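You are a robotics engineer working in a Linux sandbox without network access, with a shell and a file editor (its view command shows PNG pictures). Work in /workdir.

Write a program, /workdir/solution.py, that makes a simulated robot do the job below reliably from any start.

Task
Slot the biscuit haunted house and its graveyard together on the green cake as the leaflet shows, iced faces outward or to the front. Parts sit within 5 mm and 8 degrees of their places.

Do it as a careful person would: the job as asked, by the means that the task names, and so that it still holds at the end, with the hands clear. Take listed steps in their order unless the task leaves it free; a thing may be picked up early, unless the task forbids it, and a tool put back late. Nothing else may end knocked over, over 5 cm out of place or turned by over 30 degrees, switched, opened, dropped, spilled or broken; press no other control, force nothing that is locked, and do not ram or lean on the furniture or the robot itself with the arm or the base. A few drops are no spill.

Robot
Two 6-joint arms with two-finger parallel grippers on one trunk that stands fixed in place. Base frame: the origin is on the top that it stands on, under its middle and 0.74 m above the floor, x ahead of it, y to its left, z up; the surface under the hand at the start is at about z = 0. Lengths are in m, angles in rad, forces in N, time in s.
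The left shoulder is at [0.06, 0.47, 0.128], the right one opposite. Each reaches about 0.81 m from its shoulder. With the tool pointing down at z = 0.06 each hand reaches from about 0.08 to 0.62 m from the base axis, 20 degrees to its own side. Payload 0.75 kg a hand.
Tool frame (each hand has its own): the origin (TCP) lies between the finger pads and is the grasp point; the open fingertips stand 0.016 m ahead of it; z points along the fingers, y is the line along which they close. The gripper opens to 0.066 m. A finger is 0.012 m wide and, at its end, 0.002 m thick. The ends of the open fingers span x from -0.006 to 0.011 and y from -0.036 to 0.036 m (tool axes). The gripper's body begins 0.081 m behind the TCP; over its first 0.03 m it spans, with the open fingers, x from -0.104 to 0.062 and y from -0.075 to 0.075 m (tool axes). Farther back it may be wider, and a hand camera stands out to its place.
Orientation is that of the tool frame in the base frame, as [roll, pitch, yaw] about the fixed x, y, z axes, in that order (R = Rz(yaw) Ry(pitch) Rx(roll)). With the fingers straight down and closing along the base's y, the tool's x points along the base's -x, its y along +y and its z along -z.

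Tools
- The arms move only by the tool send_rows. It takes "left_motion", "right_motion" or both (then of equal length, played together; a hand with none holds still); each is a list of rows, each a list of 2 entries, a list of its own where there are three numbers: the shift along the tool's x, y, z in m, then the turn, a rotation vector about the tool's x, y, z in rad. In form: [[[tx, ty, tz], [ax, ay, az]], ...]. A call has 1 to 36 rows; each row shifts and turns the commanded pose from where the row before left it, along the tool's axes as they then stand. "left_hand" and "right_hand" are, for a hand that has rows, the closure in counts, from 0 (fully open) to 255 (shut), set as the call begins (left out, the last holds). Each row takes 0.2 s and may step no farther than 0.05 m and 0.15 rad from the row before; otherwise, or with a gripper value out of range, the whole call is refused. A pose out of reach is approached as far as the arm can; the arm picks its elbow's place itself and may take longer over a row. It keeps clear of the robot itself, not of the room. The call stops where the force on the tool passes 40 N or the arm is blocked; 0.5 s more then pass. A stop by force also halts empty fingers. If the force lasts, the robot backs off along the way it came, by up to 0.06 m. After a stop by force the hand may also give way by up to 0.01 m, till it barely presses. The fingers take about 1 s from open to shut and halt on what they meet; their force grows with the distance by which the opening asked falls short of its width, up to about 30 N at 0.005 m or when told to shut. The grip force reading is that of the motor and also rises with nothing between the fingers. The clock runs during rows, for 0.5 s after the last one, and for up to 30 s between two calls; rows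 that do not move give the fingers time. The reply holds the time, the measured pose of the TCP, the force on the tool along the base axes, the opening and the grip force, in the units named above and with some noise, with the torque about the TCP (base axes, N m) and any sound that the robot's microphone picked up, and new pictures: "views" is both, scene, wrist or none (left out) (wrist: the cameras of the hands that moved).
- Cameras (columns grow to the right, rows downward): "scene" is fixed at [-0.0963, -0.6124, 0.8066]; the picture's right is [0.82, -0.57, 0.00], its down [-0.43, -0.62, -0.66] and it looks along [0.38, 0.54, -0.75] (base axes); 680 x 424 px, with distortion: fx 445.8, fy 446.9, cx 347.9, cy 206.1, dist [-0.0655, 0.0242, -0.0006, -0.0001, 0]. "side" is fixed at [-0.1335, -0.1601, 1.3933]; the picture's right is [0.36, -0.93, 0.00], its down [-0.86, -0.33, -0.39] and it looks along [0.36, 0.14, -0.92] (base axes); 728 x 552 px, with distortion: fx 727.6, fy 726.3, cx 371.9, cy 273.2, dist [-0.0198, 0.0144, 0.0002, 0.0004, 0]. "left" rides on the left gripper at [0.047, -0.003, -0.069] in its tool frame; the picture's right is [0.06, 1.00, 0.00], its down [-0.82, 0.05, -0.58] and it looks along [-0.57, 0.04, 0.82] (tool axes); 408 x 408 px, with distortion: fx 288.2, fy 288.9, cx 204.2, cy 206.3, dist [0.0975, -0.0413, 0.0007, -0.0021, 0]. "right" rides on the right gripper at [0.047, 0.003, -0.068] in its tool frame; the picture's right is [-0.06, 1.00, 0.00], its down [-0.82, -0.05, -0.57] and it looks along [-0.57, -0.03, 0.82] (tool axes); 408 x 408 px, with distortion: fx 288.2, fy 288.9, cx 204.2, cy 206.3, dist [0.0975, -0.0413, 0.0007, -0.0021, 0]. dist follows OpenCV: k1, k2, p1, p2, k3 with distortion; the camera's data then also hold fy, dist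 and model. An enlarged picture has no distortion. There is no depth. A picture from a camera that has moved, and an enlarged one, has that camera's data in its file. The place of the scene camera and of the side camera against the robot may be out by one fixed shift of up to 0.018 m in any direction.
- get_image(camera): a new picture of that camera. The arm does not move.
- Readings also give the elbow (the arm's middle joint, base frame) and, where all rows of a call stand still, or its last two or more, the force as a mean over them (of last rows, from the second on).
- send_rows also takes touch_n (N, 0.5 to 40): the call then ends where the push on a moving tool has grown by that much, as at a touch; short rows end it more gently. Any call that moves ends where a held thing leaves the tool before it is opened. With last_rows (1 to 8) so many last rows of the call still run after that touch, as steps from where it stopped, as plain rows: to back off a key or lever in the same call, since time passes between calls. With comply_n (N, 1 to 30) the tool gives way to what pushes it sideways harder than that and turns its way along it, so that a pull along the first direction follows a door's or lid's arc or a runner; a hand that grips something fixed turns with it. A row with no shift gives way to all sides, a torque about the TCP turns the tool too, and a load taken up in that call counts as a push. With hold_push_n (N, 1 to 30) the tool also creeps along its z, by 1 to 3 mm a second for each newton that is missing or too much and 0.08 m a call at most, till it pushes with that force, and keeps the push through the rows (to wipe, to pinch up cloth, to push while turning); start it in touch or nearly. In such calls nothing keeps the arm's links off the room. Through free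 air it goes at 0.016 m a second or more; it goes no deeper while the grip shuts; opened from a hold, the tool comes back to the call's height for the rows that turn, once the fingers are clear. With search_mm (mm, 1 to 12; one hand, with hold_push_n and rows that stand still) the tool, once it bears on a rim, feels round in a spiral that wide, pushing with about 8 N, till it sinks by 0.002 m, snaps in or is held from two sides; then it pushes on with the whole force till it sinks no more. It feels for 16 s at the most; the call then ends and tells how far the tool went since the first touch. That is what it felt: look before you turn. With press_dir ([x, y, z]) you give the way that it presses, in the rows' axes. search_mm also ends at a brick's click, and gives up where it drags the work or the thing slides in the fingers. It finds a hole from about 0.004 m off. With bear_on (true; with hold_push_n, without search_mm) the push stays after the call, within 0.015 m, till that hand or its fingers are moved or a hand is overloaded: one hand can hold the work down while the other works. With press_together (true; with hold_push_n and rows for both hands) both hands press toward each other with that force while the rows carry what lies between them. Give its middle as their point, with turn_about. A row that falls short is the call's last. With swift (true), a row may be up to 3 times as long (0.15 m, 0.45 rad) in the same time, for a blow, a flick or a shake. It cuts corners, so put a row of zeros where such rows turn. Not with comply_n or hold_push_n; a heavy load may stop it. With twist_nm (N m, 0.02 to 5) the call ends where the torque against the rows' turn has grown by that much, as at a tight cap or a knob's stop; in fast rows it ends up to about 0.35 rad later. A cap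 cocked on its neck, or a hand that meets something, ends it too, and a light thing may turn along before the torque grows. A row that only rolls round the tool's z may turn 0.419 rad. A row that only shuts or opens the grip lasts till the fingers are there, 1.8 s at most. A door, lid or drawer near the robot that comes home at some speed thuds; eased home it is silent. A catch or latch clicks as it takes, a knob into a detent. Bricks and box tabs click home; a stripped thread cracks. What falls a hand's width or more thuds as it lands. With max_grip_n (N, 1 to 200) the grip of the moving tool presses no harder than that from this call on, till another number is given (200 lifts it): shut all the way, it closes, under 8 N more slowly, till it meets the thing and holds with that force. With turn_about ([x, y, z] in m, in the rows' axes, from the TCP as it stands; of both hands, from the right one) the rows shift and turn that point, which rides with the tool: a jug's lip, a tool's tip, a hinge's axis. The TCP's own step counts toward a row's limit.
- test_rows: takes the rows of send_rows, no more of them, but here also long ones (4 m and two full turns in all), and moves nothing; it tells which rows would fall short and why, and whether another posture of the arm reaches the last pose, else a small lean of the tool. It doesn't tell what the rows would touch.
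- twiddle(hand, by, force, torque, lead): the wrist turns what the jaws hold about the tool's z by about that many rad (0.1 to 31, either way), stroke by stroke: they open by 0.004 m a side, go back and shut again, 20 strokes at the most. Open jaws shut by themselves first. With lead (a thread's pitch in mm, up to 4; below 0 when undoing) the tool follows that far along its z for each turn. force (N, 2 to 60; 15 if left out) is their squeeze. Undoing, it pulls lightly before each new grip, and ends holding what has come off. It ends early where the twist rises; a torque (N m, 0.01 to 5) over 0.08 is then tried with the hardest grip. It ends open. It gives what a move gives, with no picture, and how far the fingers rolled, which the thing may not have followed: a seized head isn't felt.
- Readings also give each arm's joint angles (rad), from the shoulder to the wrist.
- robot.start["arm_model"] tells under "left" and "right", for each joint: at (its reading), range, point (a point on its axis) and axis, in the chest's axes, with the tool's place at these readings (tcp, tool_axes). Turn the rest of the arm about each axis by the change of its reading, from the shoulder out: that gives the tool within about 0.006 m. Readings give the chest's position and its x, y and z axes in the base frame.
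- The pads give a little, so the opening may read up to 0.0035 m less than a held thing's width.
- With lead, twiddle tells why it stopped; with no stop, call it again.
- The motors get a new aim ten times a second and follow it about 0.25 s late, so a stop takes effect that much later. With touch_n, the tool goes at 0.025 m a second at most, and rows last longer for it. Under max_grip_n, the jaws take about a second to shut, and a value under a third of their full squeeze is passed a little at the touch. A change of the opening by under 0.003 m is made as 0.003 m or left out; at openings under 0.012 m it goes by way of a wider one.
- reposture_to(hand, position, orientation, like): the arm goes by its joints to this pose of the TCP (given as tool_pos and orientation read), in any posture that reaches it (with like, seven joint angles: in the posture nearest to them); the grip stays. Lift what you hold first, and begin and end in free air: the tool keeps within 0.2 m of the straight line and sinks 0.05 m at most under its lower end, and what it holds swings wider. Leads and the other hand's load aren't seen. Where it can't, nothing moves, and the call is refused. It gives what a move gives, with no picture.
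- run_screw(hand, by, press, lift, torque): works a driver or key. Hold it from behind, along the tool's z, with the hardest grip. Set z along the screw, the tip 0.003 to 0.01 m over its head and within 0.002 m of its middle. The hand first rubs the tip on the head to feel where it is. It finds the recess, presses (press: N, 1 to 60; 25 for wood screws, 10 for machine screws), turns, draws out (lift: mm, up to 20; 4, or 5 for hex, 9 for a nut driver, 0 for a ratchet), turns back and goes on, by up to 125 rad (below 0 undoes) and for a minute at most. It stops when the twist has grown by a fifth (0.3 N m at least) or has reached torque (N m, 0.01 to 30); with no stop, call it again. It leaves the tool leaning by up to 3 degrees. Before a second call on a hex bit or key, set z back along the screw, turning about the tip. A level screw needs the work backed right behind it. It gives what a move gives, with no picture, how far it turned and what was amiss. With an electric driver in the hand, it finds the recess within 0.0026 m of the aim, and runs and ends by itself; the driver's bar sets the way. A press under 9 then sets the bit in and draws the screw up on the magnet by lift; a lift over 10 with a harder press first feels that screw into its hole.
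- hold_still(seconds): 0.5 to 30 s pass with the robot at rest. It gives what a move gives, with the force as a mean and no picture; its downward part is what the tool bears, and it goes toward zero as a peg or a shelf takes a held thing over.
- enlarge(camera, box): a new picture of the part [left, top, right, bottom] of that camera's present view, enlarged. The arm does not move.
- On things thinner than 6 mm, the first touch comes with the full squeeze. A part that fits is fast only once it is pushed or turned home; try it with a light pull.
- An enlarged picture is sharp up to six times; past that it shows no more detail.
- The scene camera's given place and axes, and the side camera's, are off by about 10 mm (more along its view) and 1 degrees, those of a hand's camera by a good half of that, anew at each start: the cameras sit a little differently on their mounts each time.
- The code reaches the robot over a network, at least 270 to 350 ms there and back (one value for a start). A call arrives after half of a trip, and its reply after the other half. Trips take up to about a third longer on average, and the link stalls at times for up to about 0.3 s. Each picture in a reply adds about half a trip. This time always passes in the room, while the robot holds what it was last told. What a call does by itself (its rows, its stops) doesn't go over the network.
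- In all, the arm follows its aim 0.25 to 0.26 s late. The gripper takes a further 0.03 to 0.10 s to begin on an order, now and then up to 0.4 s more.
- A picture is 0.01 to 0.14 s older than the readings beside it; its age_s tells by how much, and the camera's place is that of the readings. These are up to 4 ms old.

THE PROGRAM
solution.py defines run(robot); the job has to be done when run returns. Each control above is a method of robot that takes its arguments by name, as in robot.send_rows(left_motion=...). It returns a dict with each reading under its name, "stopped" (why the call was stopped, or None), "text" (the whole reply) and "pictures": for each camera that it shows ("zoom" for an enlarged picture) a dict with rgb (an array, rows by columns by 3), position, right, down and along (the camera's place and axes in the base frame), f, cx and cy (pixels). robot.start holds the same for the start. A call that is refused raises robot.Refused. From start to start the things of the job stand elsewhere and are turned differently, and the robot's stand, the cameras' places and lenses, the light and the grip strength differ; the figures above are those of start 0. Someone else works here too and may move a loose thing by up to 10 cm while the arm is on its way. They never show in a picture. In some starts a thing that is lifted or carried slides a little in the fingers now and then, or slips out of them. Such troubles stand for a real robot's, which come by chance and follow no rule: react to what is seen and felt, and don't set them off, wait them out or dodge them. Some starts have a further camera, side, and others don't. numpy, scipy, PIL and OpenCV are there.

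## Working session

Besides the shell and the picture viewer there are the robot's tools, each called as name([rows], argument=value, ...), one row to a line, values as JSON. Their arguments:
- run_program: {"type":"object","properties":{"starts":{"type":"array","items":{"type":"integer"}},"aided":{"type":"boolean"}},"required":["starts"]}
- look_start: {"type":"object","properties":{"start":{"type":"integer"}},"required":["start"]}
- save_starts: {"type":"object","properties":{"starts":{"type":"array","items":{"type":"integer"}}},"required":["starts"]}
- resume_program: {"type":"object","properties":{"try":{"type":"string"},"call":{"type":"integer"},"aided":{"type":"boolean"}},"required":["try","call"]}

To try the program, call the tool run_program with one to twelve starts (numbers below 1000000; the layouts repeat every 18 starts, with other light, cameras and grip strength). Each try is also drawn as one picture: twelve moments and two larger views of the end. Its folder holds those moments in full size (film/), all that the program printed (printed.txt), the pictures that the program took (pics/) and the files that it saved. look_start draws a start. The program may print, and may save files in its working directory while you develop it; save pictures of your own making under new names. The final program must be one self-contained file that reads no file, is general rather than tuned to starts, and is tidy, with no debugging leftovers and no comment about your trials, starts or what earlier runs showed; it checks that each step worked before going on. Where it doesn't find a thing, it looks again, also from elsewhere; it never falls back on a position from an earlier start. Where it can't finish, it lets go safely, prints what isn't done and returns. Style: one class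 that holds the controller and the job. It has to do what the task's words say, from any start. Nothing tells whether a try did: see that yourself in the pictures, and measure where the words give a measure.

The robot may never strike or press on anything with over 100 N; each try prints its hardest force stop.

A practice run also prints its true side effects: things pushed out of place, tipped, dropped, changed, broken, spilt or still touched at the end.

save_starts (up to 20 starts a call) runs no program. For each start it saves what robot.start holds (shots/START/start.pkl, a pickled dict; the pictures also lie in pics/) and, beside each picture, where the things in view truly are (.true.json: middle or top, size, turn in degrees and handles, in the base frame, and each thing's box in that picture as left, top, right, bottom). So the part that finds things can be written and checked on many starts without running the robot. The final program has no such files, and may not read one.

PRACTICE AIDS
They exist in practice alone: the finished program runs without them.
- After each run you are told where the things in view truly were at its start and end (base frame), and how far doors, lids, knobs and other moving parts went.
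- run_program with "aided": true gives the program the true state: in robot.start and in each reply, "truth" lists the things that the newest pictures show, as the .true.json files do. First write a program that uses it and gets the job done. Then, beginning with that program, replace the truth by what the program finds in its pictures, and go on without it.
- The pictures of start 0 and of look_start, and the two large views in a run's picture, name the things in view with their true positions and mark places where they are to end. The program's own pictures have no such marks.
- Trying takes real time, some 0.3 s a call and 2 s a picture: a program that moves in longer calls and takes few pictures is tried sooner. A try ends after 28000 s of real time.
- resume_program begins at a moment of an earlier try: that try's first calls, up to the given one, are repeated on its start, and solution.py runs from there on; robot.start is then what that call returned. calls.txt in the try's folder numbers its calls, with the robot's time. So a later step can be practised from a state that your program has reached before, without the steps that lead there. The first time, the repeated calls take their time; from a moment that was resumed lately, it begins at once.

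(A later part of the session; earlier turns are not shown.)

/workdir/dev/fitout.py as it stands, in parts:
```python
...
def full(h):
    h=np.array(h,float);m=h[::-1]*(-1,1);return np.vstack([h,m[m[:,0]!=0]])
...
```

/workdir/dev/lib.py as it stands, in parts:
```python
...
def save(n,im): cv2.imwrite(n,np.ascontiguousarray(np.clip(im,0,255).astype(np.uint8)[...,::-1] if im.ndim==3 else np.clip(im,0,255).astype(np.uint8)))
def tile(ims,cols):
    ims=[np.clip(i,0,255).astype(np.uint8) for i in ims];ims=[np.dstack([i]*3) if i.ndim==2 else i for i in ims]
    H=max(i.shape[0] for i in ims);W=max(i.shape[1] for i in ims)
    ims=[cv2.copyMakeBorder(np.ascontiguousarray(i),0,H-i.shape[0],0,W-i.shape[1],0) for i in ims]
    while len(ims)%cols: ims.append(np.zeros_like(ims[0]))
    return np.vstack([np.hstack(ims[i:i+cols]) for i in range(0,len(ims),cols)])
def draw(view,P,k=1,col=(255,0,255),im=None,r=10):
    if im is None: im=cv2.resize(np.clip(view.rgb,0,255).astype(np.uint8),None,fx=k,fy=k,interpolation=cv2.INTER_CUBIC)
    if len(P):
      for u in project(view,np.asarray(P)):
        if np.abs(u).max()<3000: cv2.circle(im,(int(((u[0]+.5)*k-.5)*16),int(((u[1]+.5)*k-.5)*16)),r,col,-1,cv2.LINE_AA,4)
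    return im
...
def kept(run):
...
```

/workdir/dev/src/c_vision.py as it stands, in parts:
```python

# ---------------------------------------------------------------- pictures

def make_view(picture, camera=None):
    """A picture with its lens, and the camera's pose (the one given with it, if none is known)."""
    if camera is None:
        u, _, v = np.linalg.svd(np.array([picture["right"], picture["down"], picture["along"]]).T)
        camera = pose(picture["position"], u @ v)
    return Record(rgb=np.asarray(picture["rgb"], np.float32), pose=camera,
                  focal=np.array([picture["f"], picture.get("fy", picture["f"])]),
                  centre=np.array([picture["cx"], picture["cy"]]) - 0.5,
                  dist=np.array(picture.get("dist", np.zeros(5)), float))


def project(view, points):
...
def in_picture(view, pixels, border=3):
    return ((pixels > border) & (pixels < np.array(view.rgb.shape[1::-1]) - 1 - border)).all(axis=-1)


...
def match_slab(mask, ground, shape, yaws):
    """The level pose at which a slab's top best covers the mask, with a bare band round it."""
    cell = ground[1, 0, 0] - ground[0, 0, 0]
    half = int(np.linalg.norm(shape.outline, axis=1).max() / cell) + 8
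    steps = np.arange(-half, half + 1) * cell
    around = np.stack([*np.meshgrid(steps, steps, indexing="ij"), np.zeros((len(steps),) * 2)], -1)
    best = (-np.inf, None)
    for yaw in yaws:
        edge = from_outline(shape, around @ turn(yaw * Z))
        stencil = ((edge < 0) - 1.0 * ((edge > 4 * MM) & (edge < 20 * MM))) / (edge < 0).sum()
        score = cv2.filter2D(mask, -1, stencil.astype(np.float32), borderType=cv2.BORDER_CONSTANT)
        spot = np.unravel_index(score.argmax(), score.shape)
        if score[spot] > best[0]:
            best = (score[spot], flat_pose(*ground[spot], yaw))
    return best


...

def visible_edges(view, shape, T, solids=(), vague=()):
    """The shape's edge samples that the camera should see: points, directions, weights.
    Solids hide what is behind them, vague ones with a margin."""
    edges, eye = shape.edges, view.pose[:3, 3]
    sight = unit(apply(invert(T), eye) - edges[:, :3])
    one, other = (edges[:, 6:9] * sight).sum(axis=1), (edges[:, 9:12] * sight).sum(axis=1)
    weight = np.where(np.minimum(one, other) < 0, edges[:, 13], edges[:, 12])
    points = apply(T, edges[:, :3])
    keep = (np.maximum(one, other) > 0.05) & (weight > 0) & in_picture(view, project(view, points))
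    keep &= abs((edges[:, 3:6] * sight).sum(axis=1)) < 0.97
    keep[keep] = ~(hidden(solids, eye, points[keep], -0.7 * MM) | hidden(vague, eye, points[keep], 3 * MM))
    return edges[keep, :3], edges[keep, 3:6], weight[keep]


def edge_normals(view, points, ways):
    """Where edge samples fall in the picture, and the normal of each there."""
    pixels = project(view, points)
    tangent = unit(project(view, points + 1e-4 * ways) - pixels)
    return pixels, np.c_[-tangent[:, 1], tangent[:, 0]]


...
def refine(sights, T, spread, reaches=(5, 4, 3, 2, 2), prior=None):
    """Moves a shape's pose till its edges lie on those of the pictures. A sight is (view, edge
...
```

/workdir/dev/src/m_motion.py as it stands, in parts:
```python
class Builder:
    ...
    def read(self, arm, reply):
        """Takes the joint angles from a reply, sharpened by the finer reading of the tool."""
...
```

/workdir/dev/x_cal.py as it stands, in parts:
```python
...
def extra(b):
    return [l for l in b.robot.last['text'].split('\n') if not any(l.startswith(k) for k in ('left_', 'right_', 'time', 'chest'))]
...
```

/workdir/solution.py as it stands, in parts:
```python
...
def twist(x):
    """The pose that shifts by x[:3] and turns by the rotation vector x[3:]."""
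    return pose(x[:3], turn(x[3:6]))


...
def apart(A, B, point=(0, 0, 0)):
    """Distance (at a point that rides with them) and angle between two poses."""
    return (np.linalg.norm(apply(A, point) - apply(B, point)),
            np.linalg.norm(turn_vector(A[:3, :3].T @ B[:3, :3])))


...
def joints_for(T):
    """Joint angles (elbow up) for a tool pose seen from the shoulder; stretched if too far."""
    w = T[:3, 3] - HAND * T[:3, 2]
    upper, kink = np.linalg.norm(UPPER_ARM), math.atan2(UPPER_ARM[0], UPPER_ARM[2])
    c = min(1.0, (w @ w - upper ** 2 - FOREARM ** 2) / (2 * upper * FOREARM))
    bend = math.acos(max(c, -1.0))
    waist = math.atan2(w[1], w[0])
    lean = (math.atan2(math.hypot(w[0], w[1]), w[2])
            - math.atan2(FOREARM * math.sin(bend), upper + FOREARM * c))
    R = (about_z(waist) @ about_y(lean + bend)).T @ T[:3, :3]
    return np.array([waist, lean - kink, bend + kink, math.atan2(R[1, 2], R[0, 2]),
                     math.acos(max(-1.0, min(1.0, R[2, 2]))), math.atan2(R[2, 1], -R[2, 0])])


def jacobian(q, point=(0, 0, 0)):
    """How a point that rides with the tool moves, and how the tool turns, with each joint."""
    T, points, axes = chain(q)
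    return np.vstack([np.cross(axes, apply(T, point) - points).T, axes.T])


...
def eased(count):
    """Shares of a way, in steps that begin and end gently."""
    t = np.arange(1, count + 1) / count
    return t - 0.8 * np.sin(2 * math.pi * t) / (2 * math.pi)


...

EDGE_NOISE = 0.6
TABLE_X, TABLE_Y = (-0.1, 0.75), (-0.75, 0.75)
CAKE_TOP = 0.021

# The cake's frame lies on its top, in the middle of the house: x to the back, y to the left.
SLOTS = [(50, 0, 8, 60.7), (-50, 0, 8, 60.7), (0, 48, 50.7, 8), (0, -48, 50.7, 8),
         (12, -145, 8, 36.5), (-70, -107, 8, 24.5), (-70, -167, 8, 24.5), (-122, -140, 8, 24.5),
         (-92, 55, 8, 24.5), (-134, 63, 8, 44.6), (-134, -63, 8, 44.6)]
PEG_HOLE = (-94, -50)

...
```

```bash
cd /workdir/dev; cp -r src src_old; cd src
cat > 0_head.py <<'E'
"""Builds the biscuit haunted house and its graveyard on the green cake.

The hands' cameras and joints are calibrated on the cake. Each part is then found by its edges,
pinched lightly, handed to the other arm if need be, and lowered into its place while the free
hand's camera watches.
"""
import math
from types import SimpleNamespace as Record

import cv2
import numpy as np
from scipy.sparse.csgraph import dijkstra
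from scipy.spatial.transform import Rotation

MM = 0.001
DEG = math.pi / 180
E
cat > a_math.py <<'E'


# ---------------------------------------------------------------- rigid motions
# A pose is a 4 x 4 matrix. Most functions here also take stacks of poses or angles.

X, Y, Z = np.eye(3)
HERE = np.eye(4)


def length(v):
    return np.linalg.norm(v, axis=-1)


def unit(v):
    return v / (length(v)[..., None] + 1e-12)


def about(axis, angle):
    x, y, z = axis
    K = np.array([[0, -z, y], [z, 0, -x], [-y, x, 0]])
    angle = np.asarray(angle)[..., None, None]
    return np.eye(3) + np.sin(angle) * K + (1 - np.cos(angle)) * (K @ K)


def turn(vector):
    return cv2.Rodrigues(np.asarray(vector, float))[0]


def turn_vector(R):
    s = 0.5 * np.array([R[2, 1] - R[1, 2], R[0, 2] - R[2, 0], R[1, 0] - R[0, 1]])
    sine, cosine = np.linalg.norm(s), 0.5 * (np.trace(R) - 1)
    if cosine < -0.99:
        return Rotation.from_matrix(R).as_rotvec()
    return s * np.arctan2(sine, cosine) / sine if sine > 1e-12 else s


def pose(position=(0, 0, 0), R=np.eye(3)):
    position = np.asarray(position, float)
    T = np.zeros(np.broadcast_shapes(position.shape[:-1], R.shape[:-2]) + (4, 4))
    T[..., :3, :3], T[..., :3, 3], T[..., 3, 3] = R, position, 1
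    return T


def spin(axis, angle):
    return pose(R=about(axis, angle))


def flat_pose(x, y, z, yaw):
    return pose((x, y, z), about(Z, yaw))


def yaw_of(T):
    return np.arctan2(T[1, 0], T[0, 0])


def invert(T):
    R = T[..., :3, :3].swapaxes(-1, -2)
    return pose(-(R @ T[..., :3, 3:])[..., 0], R)


def apply(T, points):
    points = np.asarray(points, float)
    origin = T[..., None, :3, 3] if T.ndim > 2 and points.ndim > 1 else T[..., :3, 3]
    return points @ T[..., :3, :3].swapaxes(-1, -2) + origin


def twist(x):
    """The pose that shifts by x[:3] and turns by the rotation vector x[3:]."""
    return pose(x[:3], turn(x[3:6]))


def untwist(T):
    return np.r_[T[:3, 3], turn_vector(T[:3, :3])]


def shifted(T, by):
    return pose(by) @ T


def turned_at(point, motion):
    """The same turn, made about another point."""
    return pose(point) @ motion @ pose(-np.asarray(point))


def blend(A, B, t):
    R = A[:3, :3] @ turn(t * turn_vector(A[:3, :3].T @ B[:3, :3]))
    return pose(A[:3, 3] + t * (B[:3, 3] - A[:3, 3]), R)


def apart(A, B, point=(0, 0, 0)):
    """Distance (at a point that rides with them) and angle between two poses."""
    return length(apply(A, point) - apply(B, point)), length(turn_vector(A[:3, :3].T @ B[:3, :3]))


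def short_of(value, wanted, scale):
    """A cost that is nil from the wanted value up, and one at a scale's length below it."""
    return (np.maximum(wanted - value, 0) / scale) ** 2


# ---------------------------------------------------------------- the arm

UPPER_ARM = np.array([0.05955, 0.0, 0.3])
KINK = math.atan2(UPPER_ARM[0], UPPER_ARM[2])
FOREARM, HAND = 0.3, 0.1998
JOINT_LOW = np.array([-2.2, -1.4, 0.45, -2.6, 0.2, -3.05])
JOINT_HIGH = np.array([2.2, 1.22, 3.10, 2.6, 2.199, 3.05])
JOINT_SETS = np.array([[(k >> bit) & 1 for bit in range(6)] for k in range(1, 64)], float)
JOINT_TRAVEL = np.array([0.45, 0.4, 0.3, 0.15, 0.15, 0.08])
NUDGE_NOISE = 1e-3 * np.array([0.4, 1.5, 1.0, 0.5, 0.5, 0.5])
ARM_SPREAD = np.array([0.02, 0.02, 0.02, 0.06, 0.06, 0.06] + [0.005] * 6 + [0.002] * 3)
VIEW_SPREAD = np.array([0.2 * MM] * 3 + [0.0006] * 3)


def frames(q):
    """The poses of the upper arm, the forearm and the tool, seen from the shoulder."""
    upper = about(Z, q[..., 0]) @ about(Y, q[..., 1])
    fore = upper @ about(Y, q[..., 2])
    hand = fore @ about(Z, q[..., 3]) @ about(Y, q[..., 4]) @ about(Z, q[..., 5])
    elbow = upper @ UPPER_ARM
    return (pose(R=upper @ about(Y, KINK)), pose(elbow, fore),
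            pose(elbow + FOREARM * fore[..., 2] + HAND * hand[..., 2], hand))


def chain(q):
    """The tool's pose, a point on each joint's axis, and the axes."""
    _, fore, T = frames(q)
    elbow, wrist, level = fore[:3, 3], apply(fore, FOREARM * Z), fore[:3, 1]
    axes = np.array([Z, level, level, fore[:3, 2], fore[:3, :3] @ about(Z, q[3])[:, 1], T[:3, 2]])
    return T, np.array([np.zeros(3), np.zeros(3), elbow, wrist, wrist, wrist]), axes


def joints_for(T):
    """Joint angles (elbow up) for a tool pose seen from the shoulder; stretched if too far."""
    x, y, z = np.moveaxis(T[..., :3, 3] - HAND * T[..., :3, 2], -1, 0)
    upper = length(UPPER_ARM)
    c = np.clip((x * x + y * y + z * z - upper ** 2 - FOREARM ** 2) / (2 * upper * FOREARM), -1, 1)
    waist, bend = np.arctan2(y, x), np.arccos(c)
    lean = np.arctan2(np.hypot(x, y), z) - np.arctan2(FOREARM * np.sin(bend), upper + FOREARM * c)
    R = about(Y, -lean - bend) @ about(Z, -waist) @ T[..., :3, :3]
    return np.stack([waist, lean - KINK, bend + KINK, np.arctan2(R[..., 1, 2], R[..., 0, 2]),
                     np.arccos(np.clip(R[..., 2, 2], -1, 1)), np.arctan2(R[..., 2, 1], -R[..., 2, 0])], -1)


def jacobian(q, point=(0, 0, 0)):
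    """How a point that rides with the tool moves, and how the tool turns, with each joint."""
    T, points, axes = chain(q)
    return np.vstack([np.cross(axes, apply(T, point) - points).T, axes.T])


def spare_travel(q):
    """How far the joint that is nearest to its limit can still go."""
    return np.minimum(q - JOINT_LOW, JOINT_HIGH - q).min(axis=-1)


def eased(count):
    """Shares of a way, in steps that begin and end gently."""
    t = np.arange(1, count + 1) / count
    return t - 0.8 * np.sin(2 * math.pi * t) / (2 * math.pi)


def give(q):
    """How far a joint's aim lies from its angle at rest (sag under the arm's weight), and by how
    much more when it just moves (friction), rad."""
    T, points, axes = chain(q)
    masses = ((0.8, 2, 0.65 * points[2]), (0.75, 3, 0.4 * points[2] + 0.6 * points[3]),
              (0.9, 6, points[3] + 0.1 * T[:3, 2] - 0.015 * T[:3, 0]))
    torque = np.zeros(6)
    for mass, carried_by, centre in masses:
        lever, a = centre - points[:carried_by], axes[:carried_by]
        torque[:carried_by] += 9.81 * mass * (a[:, 1] * lever[:, 0] - a[:, 0] * lever[:, 1])
    sag = np.array([0.0, -2.0, -0.7, -7.0, -12.0, -20.0]) * torque
    friction = np.array([3.0, 4.5 + 1.7 * abs(torque[1]), 4.5, 3.0, 4.0, 3.0])
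    return 1e-3 * sag, 1e-3 * friction
E
cat > b_shapes.py <<'E'


# ---------------------------------------------------------------- shapes
# A shape is an outline in its own x-y plane, given a thickness along its z. A solid is a pair of
# a shape and its pose. What moves is also stood in for by balls: rows of centre and radius.

def rectangle(x0, x1, y0, y1, radius=0.0):
    """An anticlockwise outline, with round corners if a radius is given."""
    if not radius:
        return np.array([(x0, y0), (x1, y0), (x1, y1), (x0, y1)], float)
    centres = rectangle(x0 + radius, x1 - radius, y0 + radius, y1 - radius)
    angles = (np.arange(4)[:, None] + 2 + np.linspace(0, 1, 6)) * math.pi / 2
    return (centres[:, None] + radius * np.stack([np.cos(angles), np.sin(angles)], -1)).reshape(-1, 2)


def circle(x, y, radius, corners=16):
    angles = np.arange(corners) * 2 * math.pi / corners
    return np.c_[x + radius * np.cos(angles), y + radius * np.sin(angles)]


def mirrored(half):
    """The whole outline from its right half, which runs upward."""
    half = np.array(half, float)
    return np.vstack([half, half[half[:, 0] != 0][::-1] * (-1, 1)])


def along(outline, spacing):
    """Points spread along the sides of an outline, and the direction of each."""
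    points, ways = [], []
    for a, b in zip(outline, np.roll(outline, -1, axis=0)):
        count = max(1, round(length(b - a) / spacing))
        points += [a + (b - a) * (k + 0.5) / count for k in range(count)]
        ways += [unit(b - a)] * count
    return np.array(points), np.array(ways)


def rim(outline, z, slopes, spacing=4.0, crease=1.0, contour=1.0):
    """Edge samples round an outline (mm) at the height z. Each row holds the point, the edge's
    direction, the normals of the two faces that meet there (slopes: degrees from z outward),
    and how plainly the edge shows as a crease between them and as a contour."""
    points, ways = along(outline, spacing)
    one = np.ones(len(points))
    outward = np.c_[ways[:, 1], -ways[:, 0], 0 * one]
    normals = [math.cos(a * DEG) * Z + math.sin(a * DEG) * outward for a in slopes]
    return np.c_[points * MM, z * MM * one, ways, 0 * one, *normals, crease * one, contour * one]


def prism(outline, low, high, edges=None):
    """A shape from an outline and its reach along z, all in mm."""
    cell = max(0.5, np.ptp(outline, axis=0).max() / 400)
    corner = outline.min(axis=0) - 60
    size = np.ceil((outline.max(axis=0) + 60 - corner) / cell).astype(int)
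    solid = np.zeros(size[::-1], np.uint8)
    cv2.fillPoly(solid, [np.round((outline - corner) / cell * 16).astype(np.int32)], 1, shift=4)
    outside = cv2.distanceTransform(1 - solid, cv2.DIST_L2, cv2.DIST_MASK_PRECISE)
    inside = cv2.distanceTransform(solid, cv2.DIST_L2, cv2.DIST_MASK_PRECISE)
    box = np.array([[*outline.min(axis=0), low], [*outline.max(axis=0), high]]) * MM
    return Record(outline=outline * MM, box=box, middle=box.mean(axis=0), edges=edges, round=False,
                  field=(outside - np.maximum(inside - 1, 0)) * cell * MM, corner=corner * MM, cell=cell * MM)


def block(x0, x1, y0, y1, z0, z1):
    return prism(rectangle(x0, x1, y0, y1), z0, z1)


def balls_of(shape, size, extra=0.0):
    """Balls of about this size (mm) that fill a block, each grown by the extra."""
    counts = np.maximum(np.round((shape.box[1] - shape.box[0]) / (size * MM)), 1).astype(int)
    cell = (shape.box[1] - shape.box[0]) / counts
    centres = shape.box[0] + (np.indices(counts).reshape(3, -1).T + 0.5) * cell
    return np.c_[centres, np.full(len(centres), 0.36 * length(cell) + extra * MM)]


def moved_balls(T, balls):
    centres = apply(T, balls[:, :3])
    return np.concatenate([centres, np.broadcast_to(balls[:, 3:], centres.shape[:-1] + (1,))], -1)


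def from_outline(shape, points):
    """Signed distance of points from the outline, in the shape's x-y plane."""
    rows, columns = shape.field.shape
    u, v = [(points[..., k] - shape.corner[k]) / shape.cell for k in (0, 1)]
    column, row = np.clip(u, 0, columns - 1), np.clip(v, 0, rows - 1)
    near = shape.field[(row + 0.5).astype(int), (column + 0.5).astype(int)]
    return near + np.hypot(u - column, v - row) * shape.cell


def room_of(balls, solids, enough=0.04):
    """For each set in a stack of balls, its least distance from the solids, up to enough."""
    least = np.full(len(balls), enough)
    if not len(balls):
        return least
    reach = balls[..., 3].max() + enough
    low, high = balls[..., :3].min(axis=(0, 1)), balls[..., :3].max(axis=(0, 1))
    flat = balls.reshape(-1, 4)
    for shape, T in solids:
        middle, half = apply(T, shape.middle), abs(T[:3, :3]) @ (shape.box[1] - shape.middle) + reach
        if np.any(middle - half > high) or np.any(middle + half < low):
            continue
        near = np.flatnonzero(abs(flat[:, 0] - middle[0]) < half[0])
        for k in (2, 1):
            near = near[abs(flat[near, k] - middle[k]) < half[k]]
        local = (flat[near, :3] - T[:3, 3]) @ T[:3, :3]
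        side = from_outline(shape, local)
        deep = np.maximum(shape.box[0, 2] - local[:, 2], local[:, 2] - shape.box[1, 2])
        gap = np.where((side > 0) & (deep > 0), np.hypot(side, deep), np.maximum(side, deep))
        np.minimum.at(least, near // balls.shape[1], gap - flat[near, 3])
    return least


def hidden(solids, eye, points, grow=0.0):
    """Which points lie behind one of the solids, seen from the eye (or each from its own)."""
    result = np.zeros(len(points), bool)
    for shape, T in solids:
        start = (points - T[:3, 3]) @ T[:3, :3]
        ray = (eye - points) @ T[:3, :3] + 1e-12
        a, b = (shape.box[0] - grow - start) / ray, (shape.box[1] + grow - start) / ray
        enter = np.maximum(np.minimum(a, b).max(axis=1), 0)
        leave = np.minimum(np.maximum(a, b).min(axis=1), 1)
        hit = np.flatnonzero((leave > enter) & ~result)
        if len(hit):
            t = enter[hit, None] + (leave - enter)[hit, None] * np.linspace(0, 1, 14)
            inside = from_outline(shape, start[hit, None] + t[..., None] * ray[hit, None])
            result[hit] = inside.min(axis=1) < grow
    return result
E
cat > d_kit.py <<'E'


# ---------------------------------------------------------------- the kit (mm)
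# The cake's frame lies on its top, in the middle of the house: x to the back, y to the left.
# A rack's lies on the table, under its gable. A part's lies at its foot: y up, z out of the icing.

CAKE_TOP = 21.5 * MM
CAKE_MIDDLE = np.array([-40, -45, 0]) * MM
SLOTS = [(50, 0, 8, 60.7), (-50, 0, 8, 60.7), (0, 48, 50.7, 8), (0, -48, 50.7, 8),
         (12, -145, 8, 36.5), (-70, -107, 8, 24.5), (-70, -167, 8, 24.5), (-122, -140, 8, 24.5),
         (-92, 55, 8, 24.5), (-134, 63, 8, 44.6), (-134, -63, 8, 44.6)]
PEG_HOLE = (-94, -50)
UPRIGHT = pose(R=np.array([-Y, Z, -X]).T)


def cake_shape():
    outline = rectangle(-150.5, 70.5, -199.5, 109.7, 12)
    edges = [rim(outline, 0, (0, 90), 12, crease=0.3)]
    for x, y, deep, wide in SLOTS:
        for z, wider, slopes, crease in ((-1.5, 0, (45, 90), 1.0), (0, 1.5, (0, 45), 0.0)):
            a, b = deep / 2 + wider, wide / 2 + wider
            edges.append(rim(rectangle(x - a, x + a, y - b, y + b)[::-1], z, slopes, crease=crease))
    edges.append(rim(circle(*PEG_HOLE, 4.3, 10)[::-1], -1.5, (45, 90)))
    for k in range(4):
        edges.append(rim(circle(-68 - 22 * k, 3 if k % 2 else -3, 7.6, 12), 0.5, (0, 90)))
    return prism(outline, -CAKE_TOP / MM, 0, np.vstack(edges))


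def rack_shape():
    outline = rectangle(-242, 22, -120, 120, 9)
    return prism(outline, 0, 22, rim(outline, 22, (0, 90), 12, crease=0.2, contour=0.6))


def biscuit(half):
    """A biscuit's shape, with its balls, its area and its centre of mass."""
    outline = mirrored(half)
    shape = prism(outline, -3.5, 3.5, np.vstack([rim(outline, 3.2, (0, 90), 2.5, crease=0.2),
                                                 rim(outline, -3.2, (180, 90), 2.5, crease=0.2)]))
    points = np.vstack([outline, along(outline, 14)[0]]) * MM
    shape.balls = np.c_[points, np.zeros(len(points)), np.full(len(points), 3.5 * MM)]
    moments = cv2.moments(outline.astype(np.float32))
    shape.area, shape.centre = moments["m00"] * MM ** 2, moments["m01"] / moments["m00"] * MM * Y
    return shape


def pumpkin():
    """A body on a peg. Its edges are points of its skin with their normals; those that a camera
    sees at a grazing angle make its contour."""
    body = [(16 * math.cos(a), 28 + 12 * math.sin(a)) for a in np.arange(-75, 76, 7.5) * DEG]
    half = np.array([(3, 0), (4, 1), *body, (2, 40), (2, 45)])
    shape = biscuit(half)
    shape.box[:, 2], shape.round, shape.centre = (-12 * MM, 12 * MM), True, 28 * MM * Y
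    side = rim(np.vstack([(0, 0), half, (0, 45)]), 0, (90, 90), 2.0)
    side = side[side[:, 0] > 1.5 * MM]
    turns = about(Y, np.arange(0, 360, 5) * DEG)
    shape.edges = np.concatenate([side[:, k:k + 3] @ turns for k in (0, 6)], -1).reshape(-1, 6)
    shape.balls = np.array([(0, 4, 0, 5), (0, 12, 0, 5), (0, 28, 0, 16)]) * MM
    return shape


CAKE, RACK = cake_shape(), rack_shape()
GABLE = biscuit([(30, 0), (30, 16), (55, 16), (55, 64), (59.5, 66.2), (76.5, 80.3), (73, 84.3), (68.6, 83.4),
                 (61.8, 77.3), (5.4, 144.5), (4, 142.5), (4, 129.5)])
BRANCHES = np.array([(25, 0), (14, 30), (27, 42), (42, 44), (40, 53), (26, 54), (32, 74), (23, 76), (14, 57), (12, 86)])
SHAPES = {
    "plain gable": GABLE,
    "house front": GABLE,
    "side wall": biscuit([(25, 0), (25, 16), (45.5, 16), (45.5, 82)]),
    "bat": biscuit([(44, 0), (45.8, 2), (45.8, 10), (54.3, 10), (54.3, 2), (56, 0), (64, 0), (64, 34), (52, 40),
                    (66, 56), (36.5, 68), (22.5, 54), (10.5, 52), (9, 70), (4, 62)]),
    "roof": biscuit([(43, 0), (45.3, 3), (45.3, 8), (54.7, 8), (54.7, 3), (57.2, 0), (68, 0), (68, 93)]),
    "split tree": biscuit([(18, 0), (18, 16), *(BRANCHES + (0, 16)), (6.2, 102), (4.2, 98.5), (4.1, 51.8)]),
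    "pointed tree": biscuit([(4.1, 36), (4.2, 2.8), (6.1, 0), *BRANCHES, (0, 98)]),
    "gravestone": biscuit([(12, 0), (12, 16), (16, 16), (16, 42), (14, 50), (8, 56), (0, 58)]),
    "ghost": biscuit([(12, 0), (12, 16), (18, 16), (14, 36), (22, 46), (13, 50), (12, 62), (6, 68), (0, 70)]),
    "fence": biscuit([(22, 0), (22, 16), (31, 16), (31, 42), (24.8, 51), (18.5, 42), (18.5, 33), (6.2, 33),
                      (6.2, 42), (0, 51)]),
    "pumpkin": pumpkin(),
}
SEATS = {
    "left": [("house front", 0, 0), ("split tree", -75, 60), ("pointed tree", -75, -60),
             ("side wall", -150, 62), ("side wall", -150, -62), ("gravestone", -220, 96.4),
             ("gravestone", -220, 34.4), ("gravestone", -220, -27.6), ("ghost", -220, -91.6)],
    "right": [("plain gable", 0, 0), ("roof", -55, 0), ("roof", -110, 0), ("bat", -165, 0),
              ("fence", -220, 85), ("fence", -220, -8)],
}


def standing(x, y, z=-16, yaw=0, lean=0):
    """The pose of a part with its foot here; at no yaw its icing faces the front."""
    return flat_pose(x * MM, y * MM, z * MM, yaw * DEG) @ UPRIGHT @ spin(X, -lean * DEG)


def place(kind, poses, clear=55, mouth=16, skew=0, on=()):
    """Where a part goes: equally good poses, the lifts (mm) at which it is clear of all and at
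    which it begins to engage, the yaw with which it comes down, and the kinds that carry it."""
    return Record(kind=kind, poses=poses, clear=clear * MM, mouth=mouth * MM, skew=skew * DEG, on=on)


GABLES = ("plain gable", "house front")
LEAFLET = [
    place("plain gable", [standing(50, 0)], clear=45),
    place("house front", [standing(-50, 0)], clear=45),
    place("side wall", [standing(0, 48, yaw=-90)], clear=115, skew=22),
    place("side wall", [standing(0, -48, yaw=90)], clear=115, skew=22),
    place("bat", [standing(0, 0, 103.5, yaw) for yaw in (90, -90)], mouth=25, on=GABLES),
    place("roof", [standing(0, 69.6, 57.4, -90, 40)], clear=45, mouth=14, on=GABLES),
    place("roof", [standing(0, -69.6, 57.4, 90, 40)], clear=45, mouth=14, on=GABLES),
    place("split tree", [standing(12, -145)]),
    place("pointed tree", [standing(12, -145, 0, yaw) for yaw in (90, -90)], 110, 86, on=("split tree",)),
    place("gravestone", [standing(-70, -107)]),
    place("gravestone", [standing(-70, -167)]),
    place("gravestone", [standing(-122, -140)]),
    place("pumpkin", [standing(*PEG_HOLE, yaw=yaw) for yaw in range(0, 360, 20)]),
    place("ghost", [standing(-92, 55)]),
    place("fence", [standing(-134, 63)]),
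    place("fence", [standing(-134, -63)]),
]

# What the arms keep away from, in the cake's frame: the table, the walls of its corner, the
# leaning leaflet and the other things on the right.
ROOM = [(block(-600, 400, -1200, 600, -150, -21.5), HERE), (block(-800, 400, 530, 700, -50, 900), HERE),
        (block(320, 500, -1200, 600, -50, 900), HERE),
        (prism(np.array([(98, -22), (320, -22), (320, 255), (262, 255)]), -215, 310), spin(X, 90 * DEG)),
        (block(30, 110, -660, -570, -22, 165), HERE), (block(-170, 400, -1200, -600, -22, 110), HERE)]
E
cat > e_hand.py <<'E'


# ---------------------------------------------------------------- the robot's own shape (mm)

PINCH = np.array([4.5, 0, 14]) * MM
WIDE_OPEN, GRIP_FORCE = 66 * MM, 3
HAND_BLOCKS = [block(-22, 23, -76, 76, -101, -70), block(22, 65, -12, 12, -93, -70),
               block(-112, -39, -28, 28, -140, -92), block(-39, 33, -32, 32, -230, -84)]
FINGER_BLOCKS = [block(-2, 11, 0, 4, 12, 17.5), block(-4, 13, 0, 8, 3, 12), block(-9, 15, 1, 13, -8, 3),
                 block(-15, 19, 2, 20, -26, -8), block(-26, 28, 2, 26, -72, -26)]
UPPER_BLOCKS = [block(-22, 22, -25, 25, 0, 315), block(-10, 90, -35, 35, 270, 330)]
FOREARM_BLOCKS = [block(-22, 22, -25, 25, 0, 150), block(-32, 32, -36, 36, 150, 310)]
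PEDESTAL = [prism(circle(0, 0, 112, 8), -128, -95), prism(circle(0, 0, 72, 8), -95, 35),
            block(-205, 0, -45, 45, -128, -80)]
POLE = [(prism(circle(5, 0, 55), 0, 75), HERE), (block(-25, 25, -25, 25, 0, 700), pose(0.02 * X) @ spin(Y, -0.32)),
        (block(-190, -50, -70, 70, 590, 740), HERE)]
MIRROR = np.diag([1.0, -1.0, 1.0, 1.0])

HAND_BALLS = np.vstack([balls_of(b, size, 5) for b, size in zip(HAND_BLOCKS, (27, 23, 26, 36))])
FINGER_BALLS = np.vstack([balls_of(b, size) for b, size in zip(FINGER_BLOCKS, (4.5, 8, 12, 17, 23))])
UPPER_BALLS = np.vstack([balls_of(b, size) for b, size in zip(UPPER_BLOCKS, (45, 33))])
FOREARM_BALLS = np.vstack([balls_of(b, size, 3) for b, size in zip(FOREARM_BLOCKS, (45, 55))])


def finger_poses(gap):
    return [side @ pose(gap / 2 * Y) for side in (HERE, MIRROR)]


def finger_solids(T, gap):
    return [(b, T @ F) for b in FINGER_BLOCKS for F in finger_poses(gap)]


def hand_solids(T, gap):
    return [(b, T) for b in HAND_BLOCKS] + finger_solids(T, gap)


def hand_balls(gap):
    return np.vstack([HAND_BALLS] + [moved_balls(F, FINGER_BALLS) for F in finger_poses(gap)])
E
python - <<'E'
s=open('c_vision.py').read()
a=s.index('def visible_edges'); b=s.index('def edge_normals')
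s=s[:a]+'''def facing_edges(shape, eye):
    """Rows of point, direction and weight for the edges that face an eye in the shape's frame."""
    edges = shape.edges
    sight = unit(eye - edges[:, :3])
    if shape.round:
        keep = abs((edges[:, 3:] * sight).sum(axis=1)) < 0.045
        return np.c_[edges[:, :3], unit(np.cross(edges[:, 3:], sight)), np.ones(len(edges))][keep]
    one, other = (edges[:, 6:9] * sight).sum(axis=1), (edges[:, 9:12] * sight).sum(axis=1)
    weight = np.where(np.minimum(one, other) < 0, edges[:, 13], edges[:, 12])
    keep = (np.maximum(one, other) > 0.05) & (weight > 0) & (abs((edges[:, 3:6] * sight).sum(axis=1)) < 0.97)
    return np.c_[edges[:, :6], weight][keep]


def visible_edges(view, members, T, solids=()):
    """The edge samples of some solids that the camera should see, in the frame T: points,
    directions, weights. Other solids hide what is behind them, the view's vague ones with a margin."""
    eye, rows = view.pose[:3, 3], []
    for shape, U in members:
        edges = facing_edges(shape, apply(invert(U), eye))
        rows.append(np.c_[apply(U, edges[:, :3]), edges[:, 3:6] @ U[:3, :3].T, edges[:, 6]])
    edges = np.vstack(rows)
    edges = edges[in_picture(view, project(view, edges[:, :3]))]
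    edges = edges[~hidden(solids, eye, edges[:, :3], -0.7 * MM)]
    edges = edges[~hidden(view.vague, eye, edges[:, :3], 1.5 * MM)]
    return apply(invert(T), edges[:, :3]), edges[:, 3:6] @ T[:3, :3], edges[:, 6]


'''+s[b:]
s=s.replace('''def make_view(picture, camera=None):
    """A picture with its lens, and the camera's pose (the one given with it, if none is known)."""
    if camera is None:
        u, _, v = np.linalg.svd(np.array([picture["right"], picture["down"], picture["along"]]).T)
        camera = pose(picture["position"], u @ v)
    return Record(rgb=np.asarray(picture["rgb"], np.float32), pose=camera,
''','''EDGE_NOISE = 0.6
TABLE_X, TABLE_Y = (-0.1, 0.75), (-0.75, 0.75)


def make_view(picture):
    """A picture with its lens and the camera's pose, as they are given."""
    u, _, v = np.linalg.svd(np.array([picture["right"], picture["down"], picture["along"]]).T)
    return Record(rgb=np.asarray(picture["rgb"], np.float32), pose=pose(picture["position"], u @ v), vague=[],
''').replace("# ---------------------------------------------------------------- pictures\n\nEDGE","# ---------------------------------------------------------------- pictures\n\nEDGE")
s=s.replace("around @ turn(yaw * Z)","around @ about(Z, yaw)")
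open('c_vision.py','w').write(s)
E
cd ..; mv src/m_motion.py /tmp/m_old.py; python - <<'E'
import time;t=time.time()
from lib import *
print(time.time()-t,len(HAND_BALLS),len(FINGER_BALLS),len(UPPER_BALLS),len(FOREARM_BALLS))
print(HAND_BALLS[:,3].round(4)*1e3,FINGER_BALLS[:,3]*1e3,UPPER_BALLS[:,3]*1e3,FOREARM_BALLS[:,3]*1e3)
q=np.random.uniform(JOINT_LOW,JOINT_HIGH,(5,6));print(abs(joints_for(frames(q)[2])-q).max(1))
K=kept('014_start0');ims=[]
for d in K:
    if d['tag']!='rack': continue
    v=d['view'];v.vague=[]
    side='left' if d['side']>0 else 'right'
    T=flat_pose(.428,.345,0,-DEG) if d['side']>0 else flat_pose(.446,-.32,0,0)
    v.vague=finger_solids(v.pose@invert(pose((.047,-.003*d['side'],-.069),np.array([[0.06*d['side'],1,0],[-.82,.05*d['side'],-.58],[-.57,.04*d['side'],.82]]).T)),.066)
    for it in range(2):
        mem=[(SHAPES[k],T@standing(x,y,6)) for k,x,y in SEATS[side]]
        e=visible_edges(v,mem,T,mem+[(RACK,T)])
        f=refine([(v,e)],T,[.01,.01,.002,.002,.002,.05]);T=f.pose
    print(side,f.support,f.count,T[:3,3]*1e3,yaw_of(T)/DEG)
    e=visible_edges(v,mem+[(RACK,T)],T,mem+[(RACK,T)])
    ims.append(draw(v,apply(T,e[0]),2,r=12))
save('/tmp/a.png',tile([ims[i] for i in(0,1,4,5)],2))
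E
```

```text
0.6805784702301025 42 13 19 6
[21.5 21.5 21.5 21.5 21.5 21.5 21.5 21.5 21.5 21.5 21.5 21.5 19.3 19.3 20.9 20.9 20.9 20.9 20.9 20.9 20.9 20.9 20.9 20.9 20.9 20.9 26.8 26.8 26.8 26.8 26.8 26.8 26.8
 26.8 26.8 26.8 26.8 26.8 26.8 26.8 26.8 26.8] [ 2.9   2.9   2.9   5.31  5.31  7.28  7.28 11.02 11.02 15.42 15.42 15.42 15.42] [28.94 28.94 28.94 28.94 28.94 28.94 28.94 20.48 20.48 20.48 20.48 20.48 20.48 20.48 20.48 20.48 20.48 20.48 20.48] [32.98 32.98 32.98 42.64 42.64 42.64]
[3.14 0.   0.   0.   4.6 ]
left 0.7673634673580628 1057 [429.35 342.75   0.26] -1.775412854893635
left 0.7800295015999779 958 [429.36 345.43  -0.36] -1.29954769238008
left 0.7295436947838164 1034 [430.54 343.56   0.75] -1.4380243009099254
left 0.7844531654322155 1006 [429.25 344.13   0.02] -1.3554543320752772
right 0.8841738235267131 830 [ 445.61 -319.88    0.5 ] 0.04391882988428847
right 0.9066263057997577 812 [ 445.11 -322.25   -0.57] -0.28334966672766526
right 0.8911602349885774 839 [ 445.54 -320.31    0.7 ] 0.06235987569094993
right 0.9092068867730765 812 [ 445.63 -320.88   -0.07] -0.019683795576470087
```

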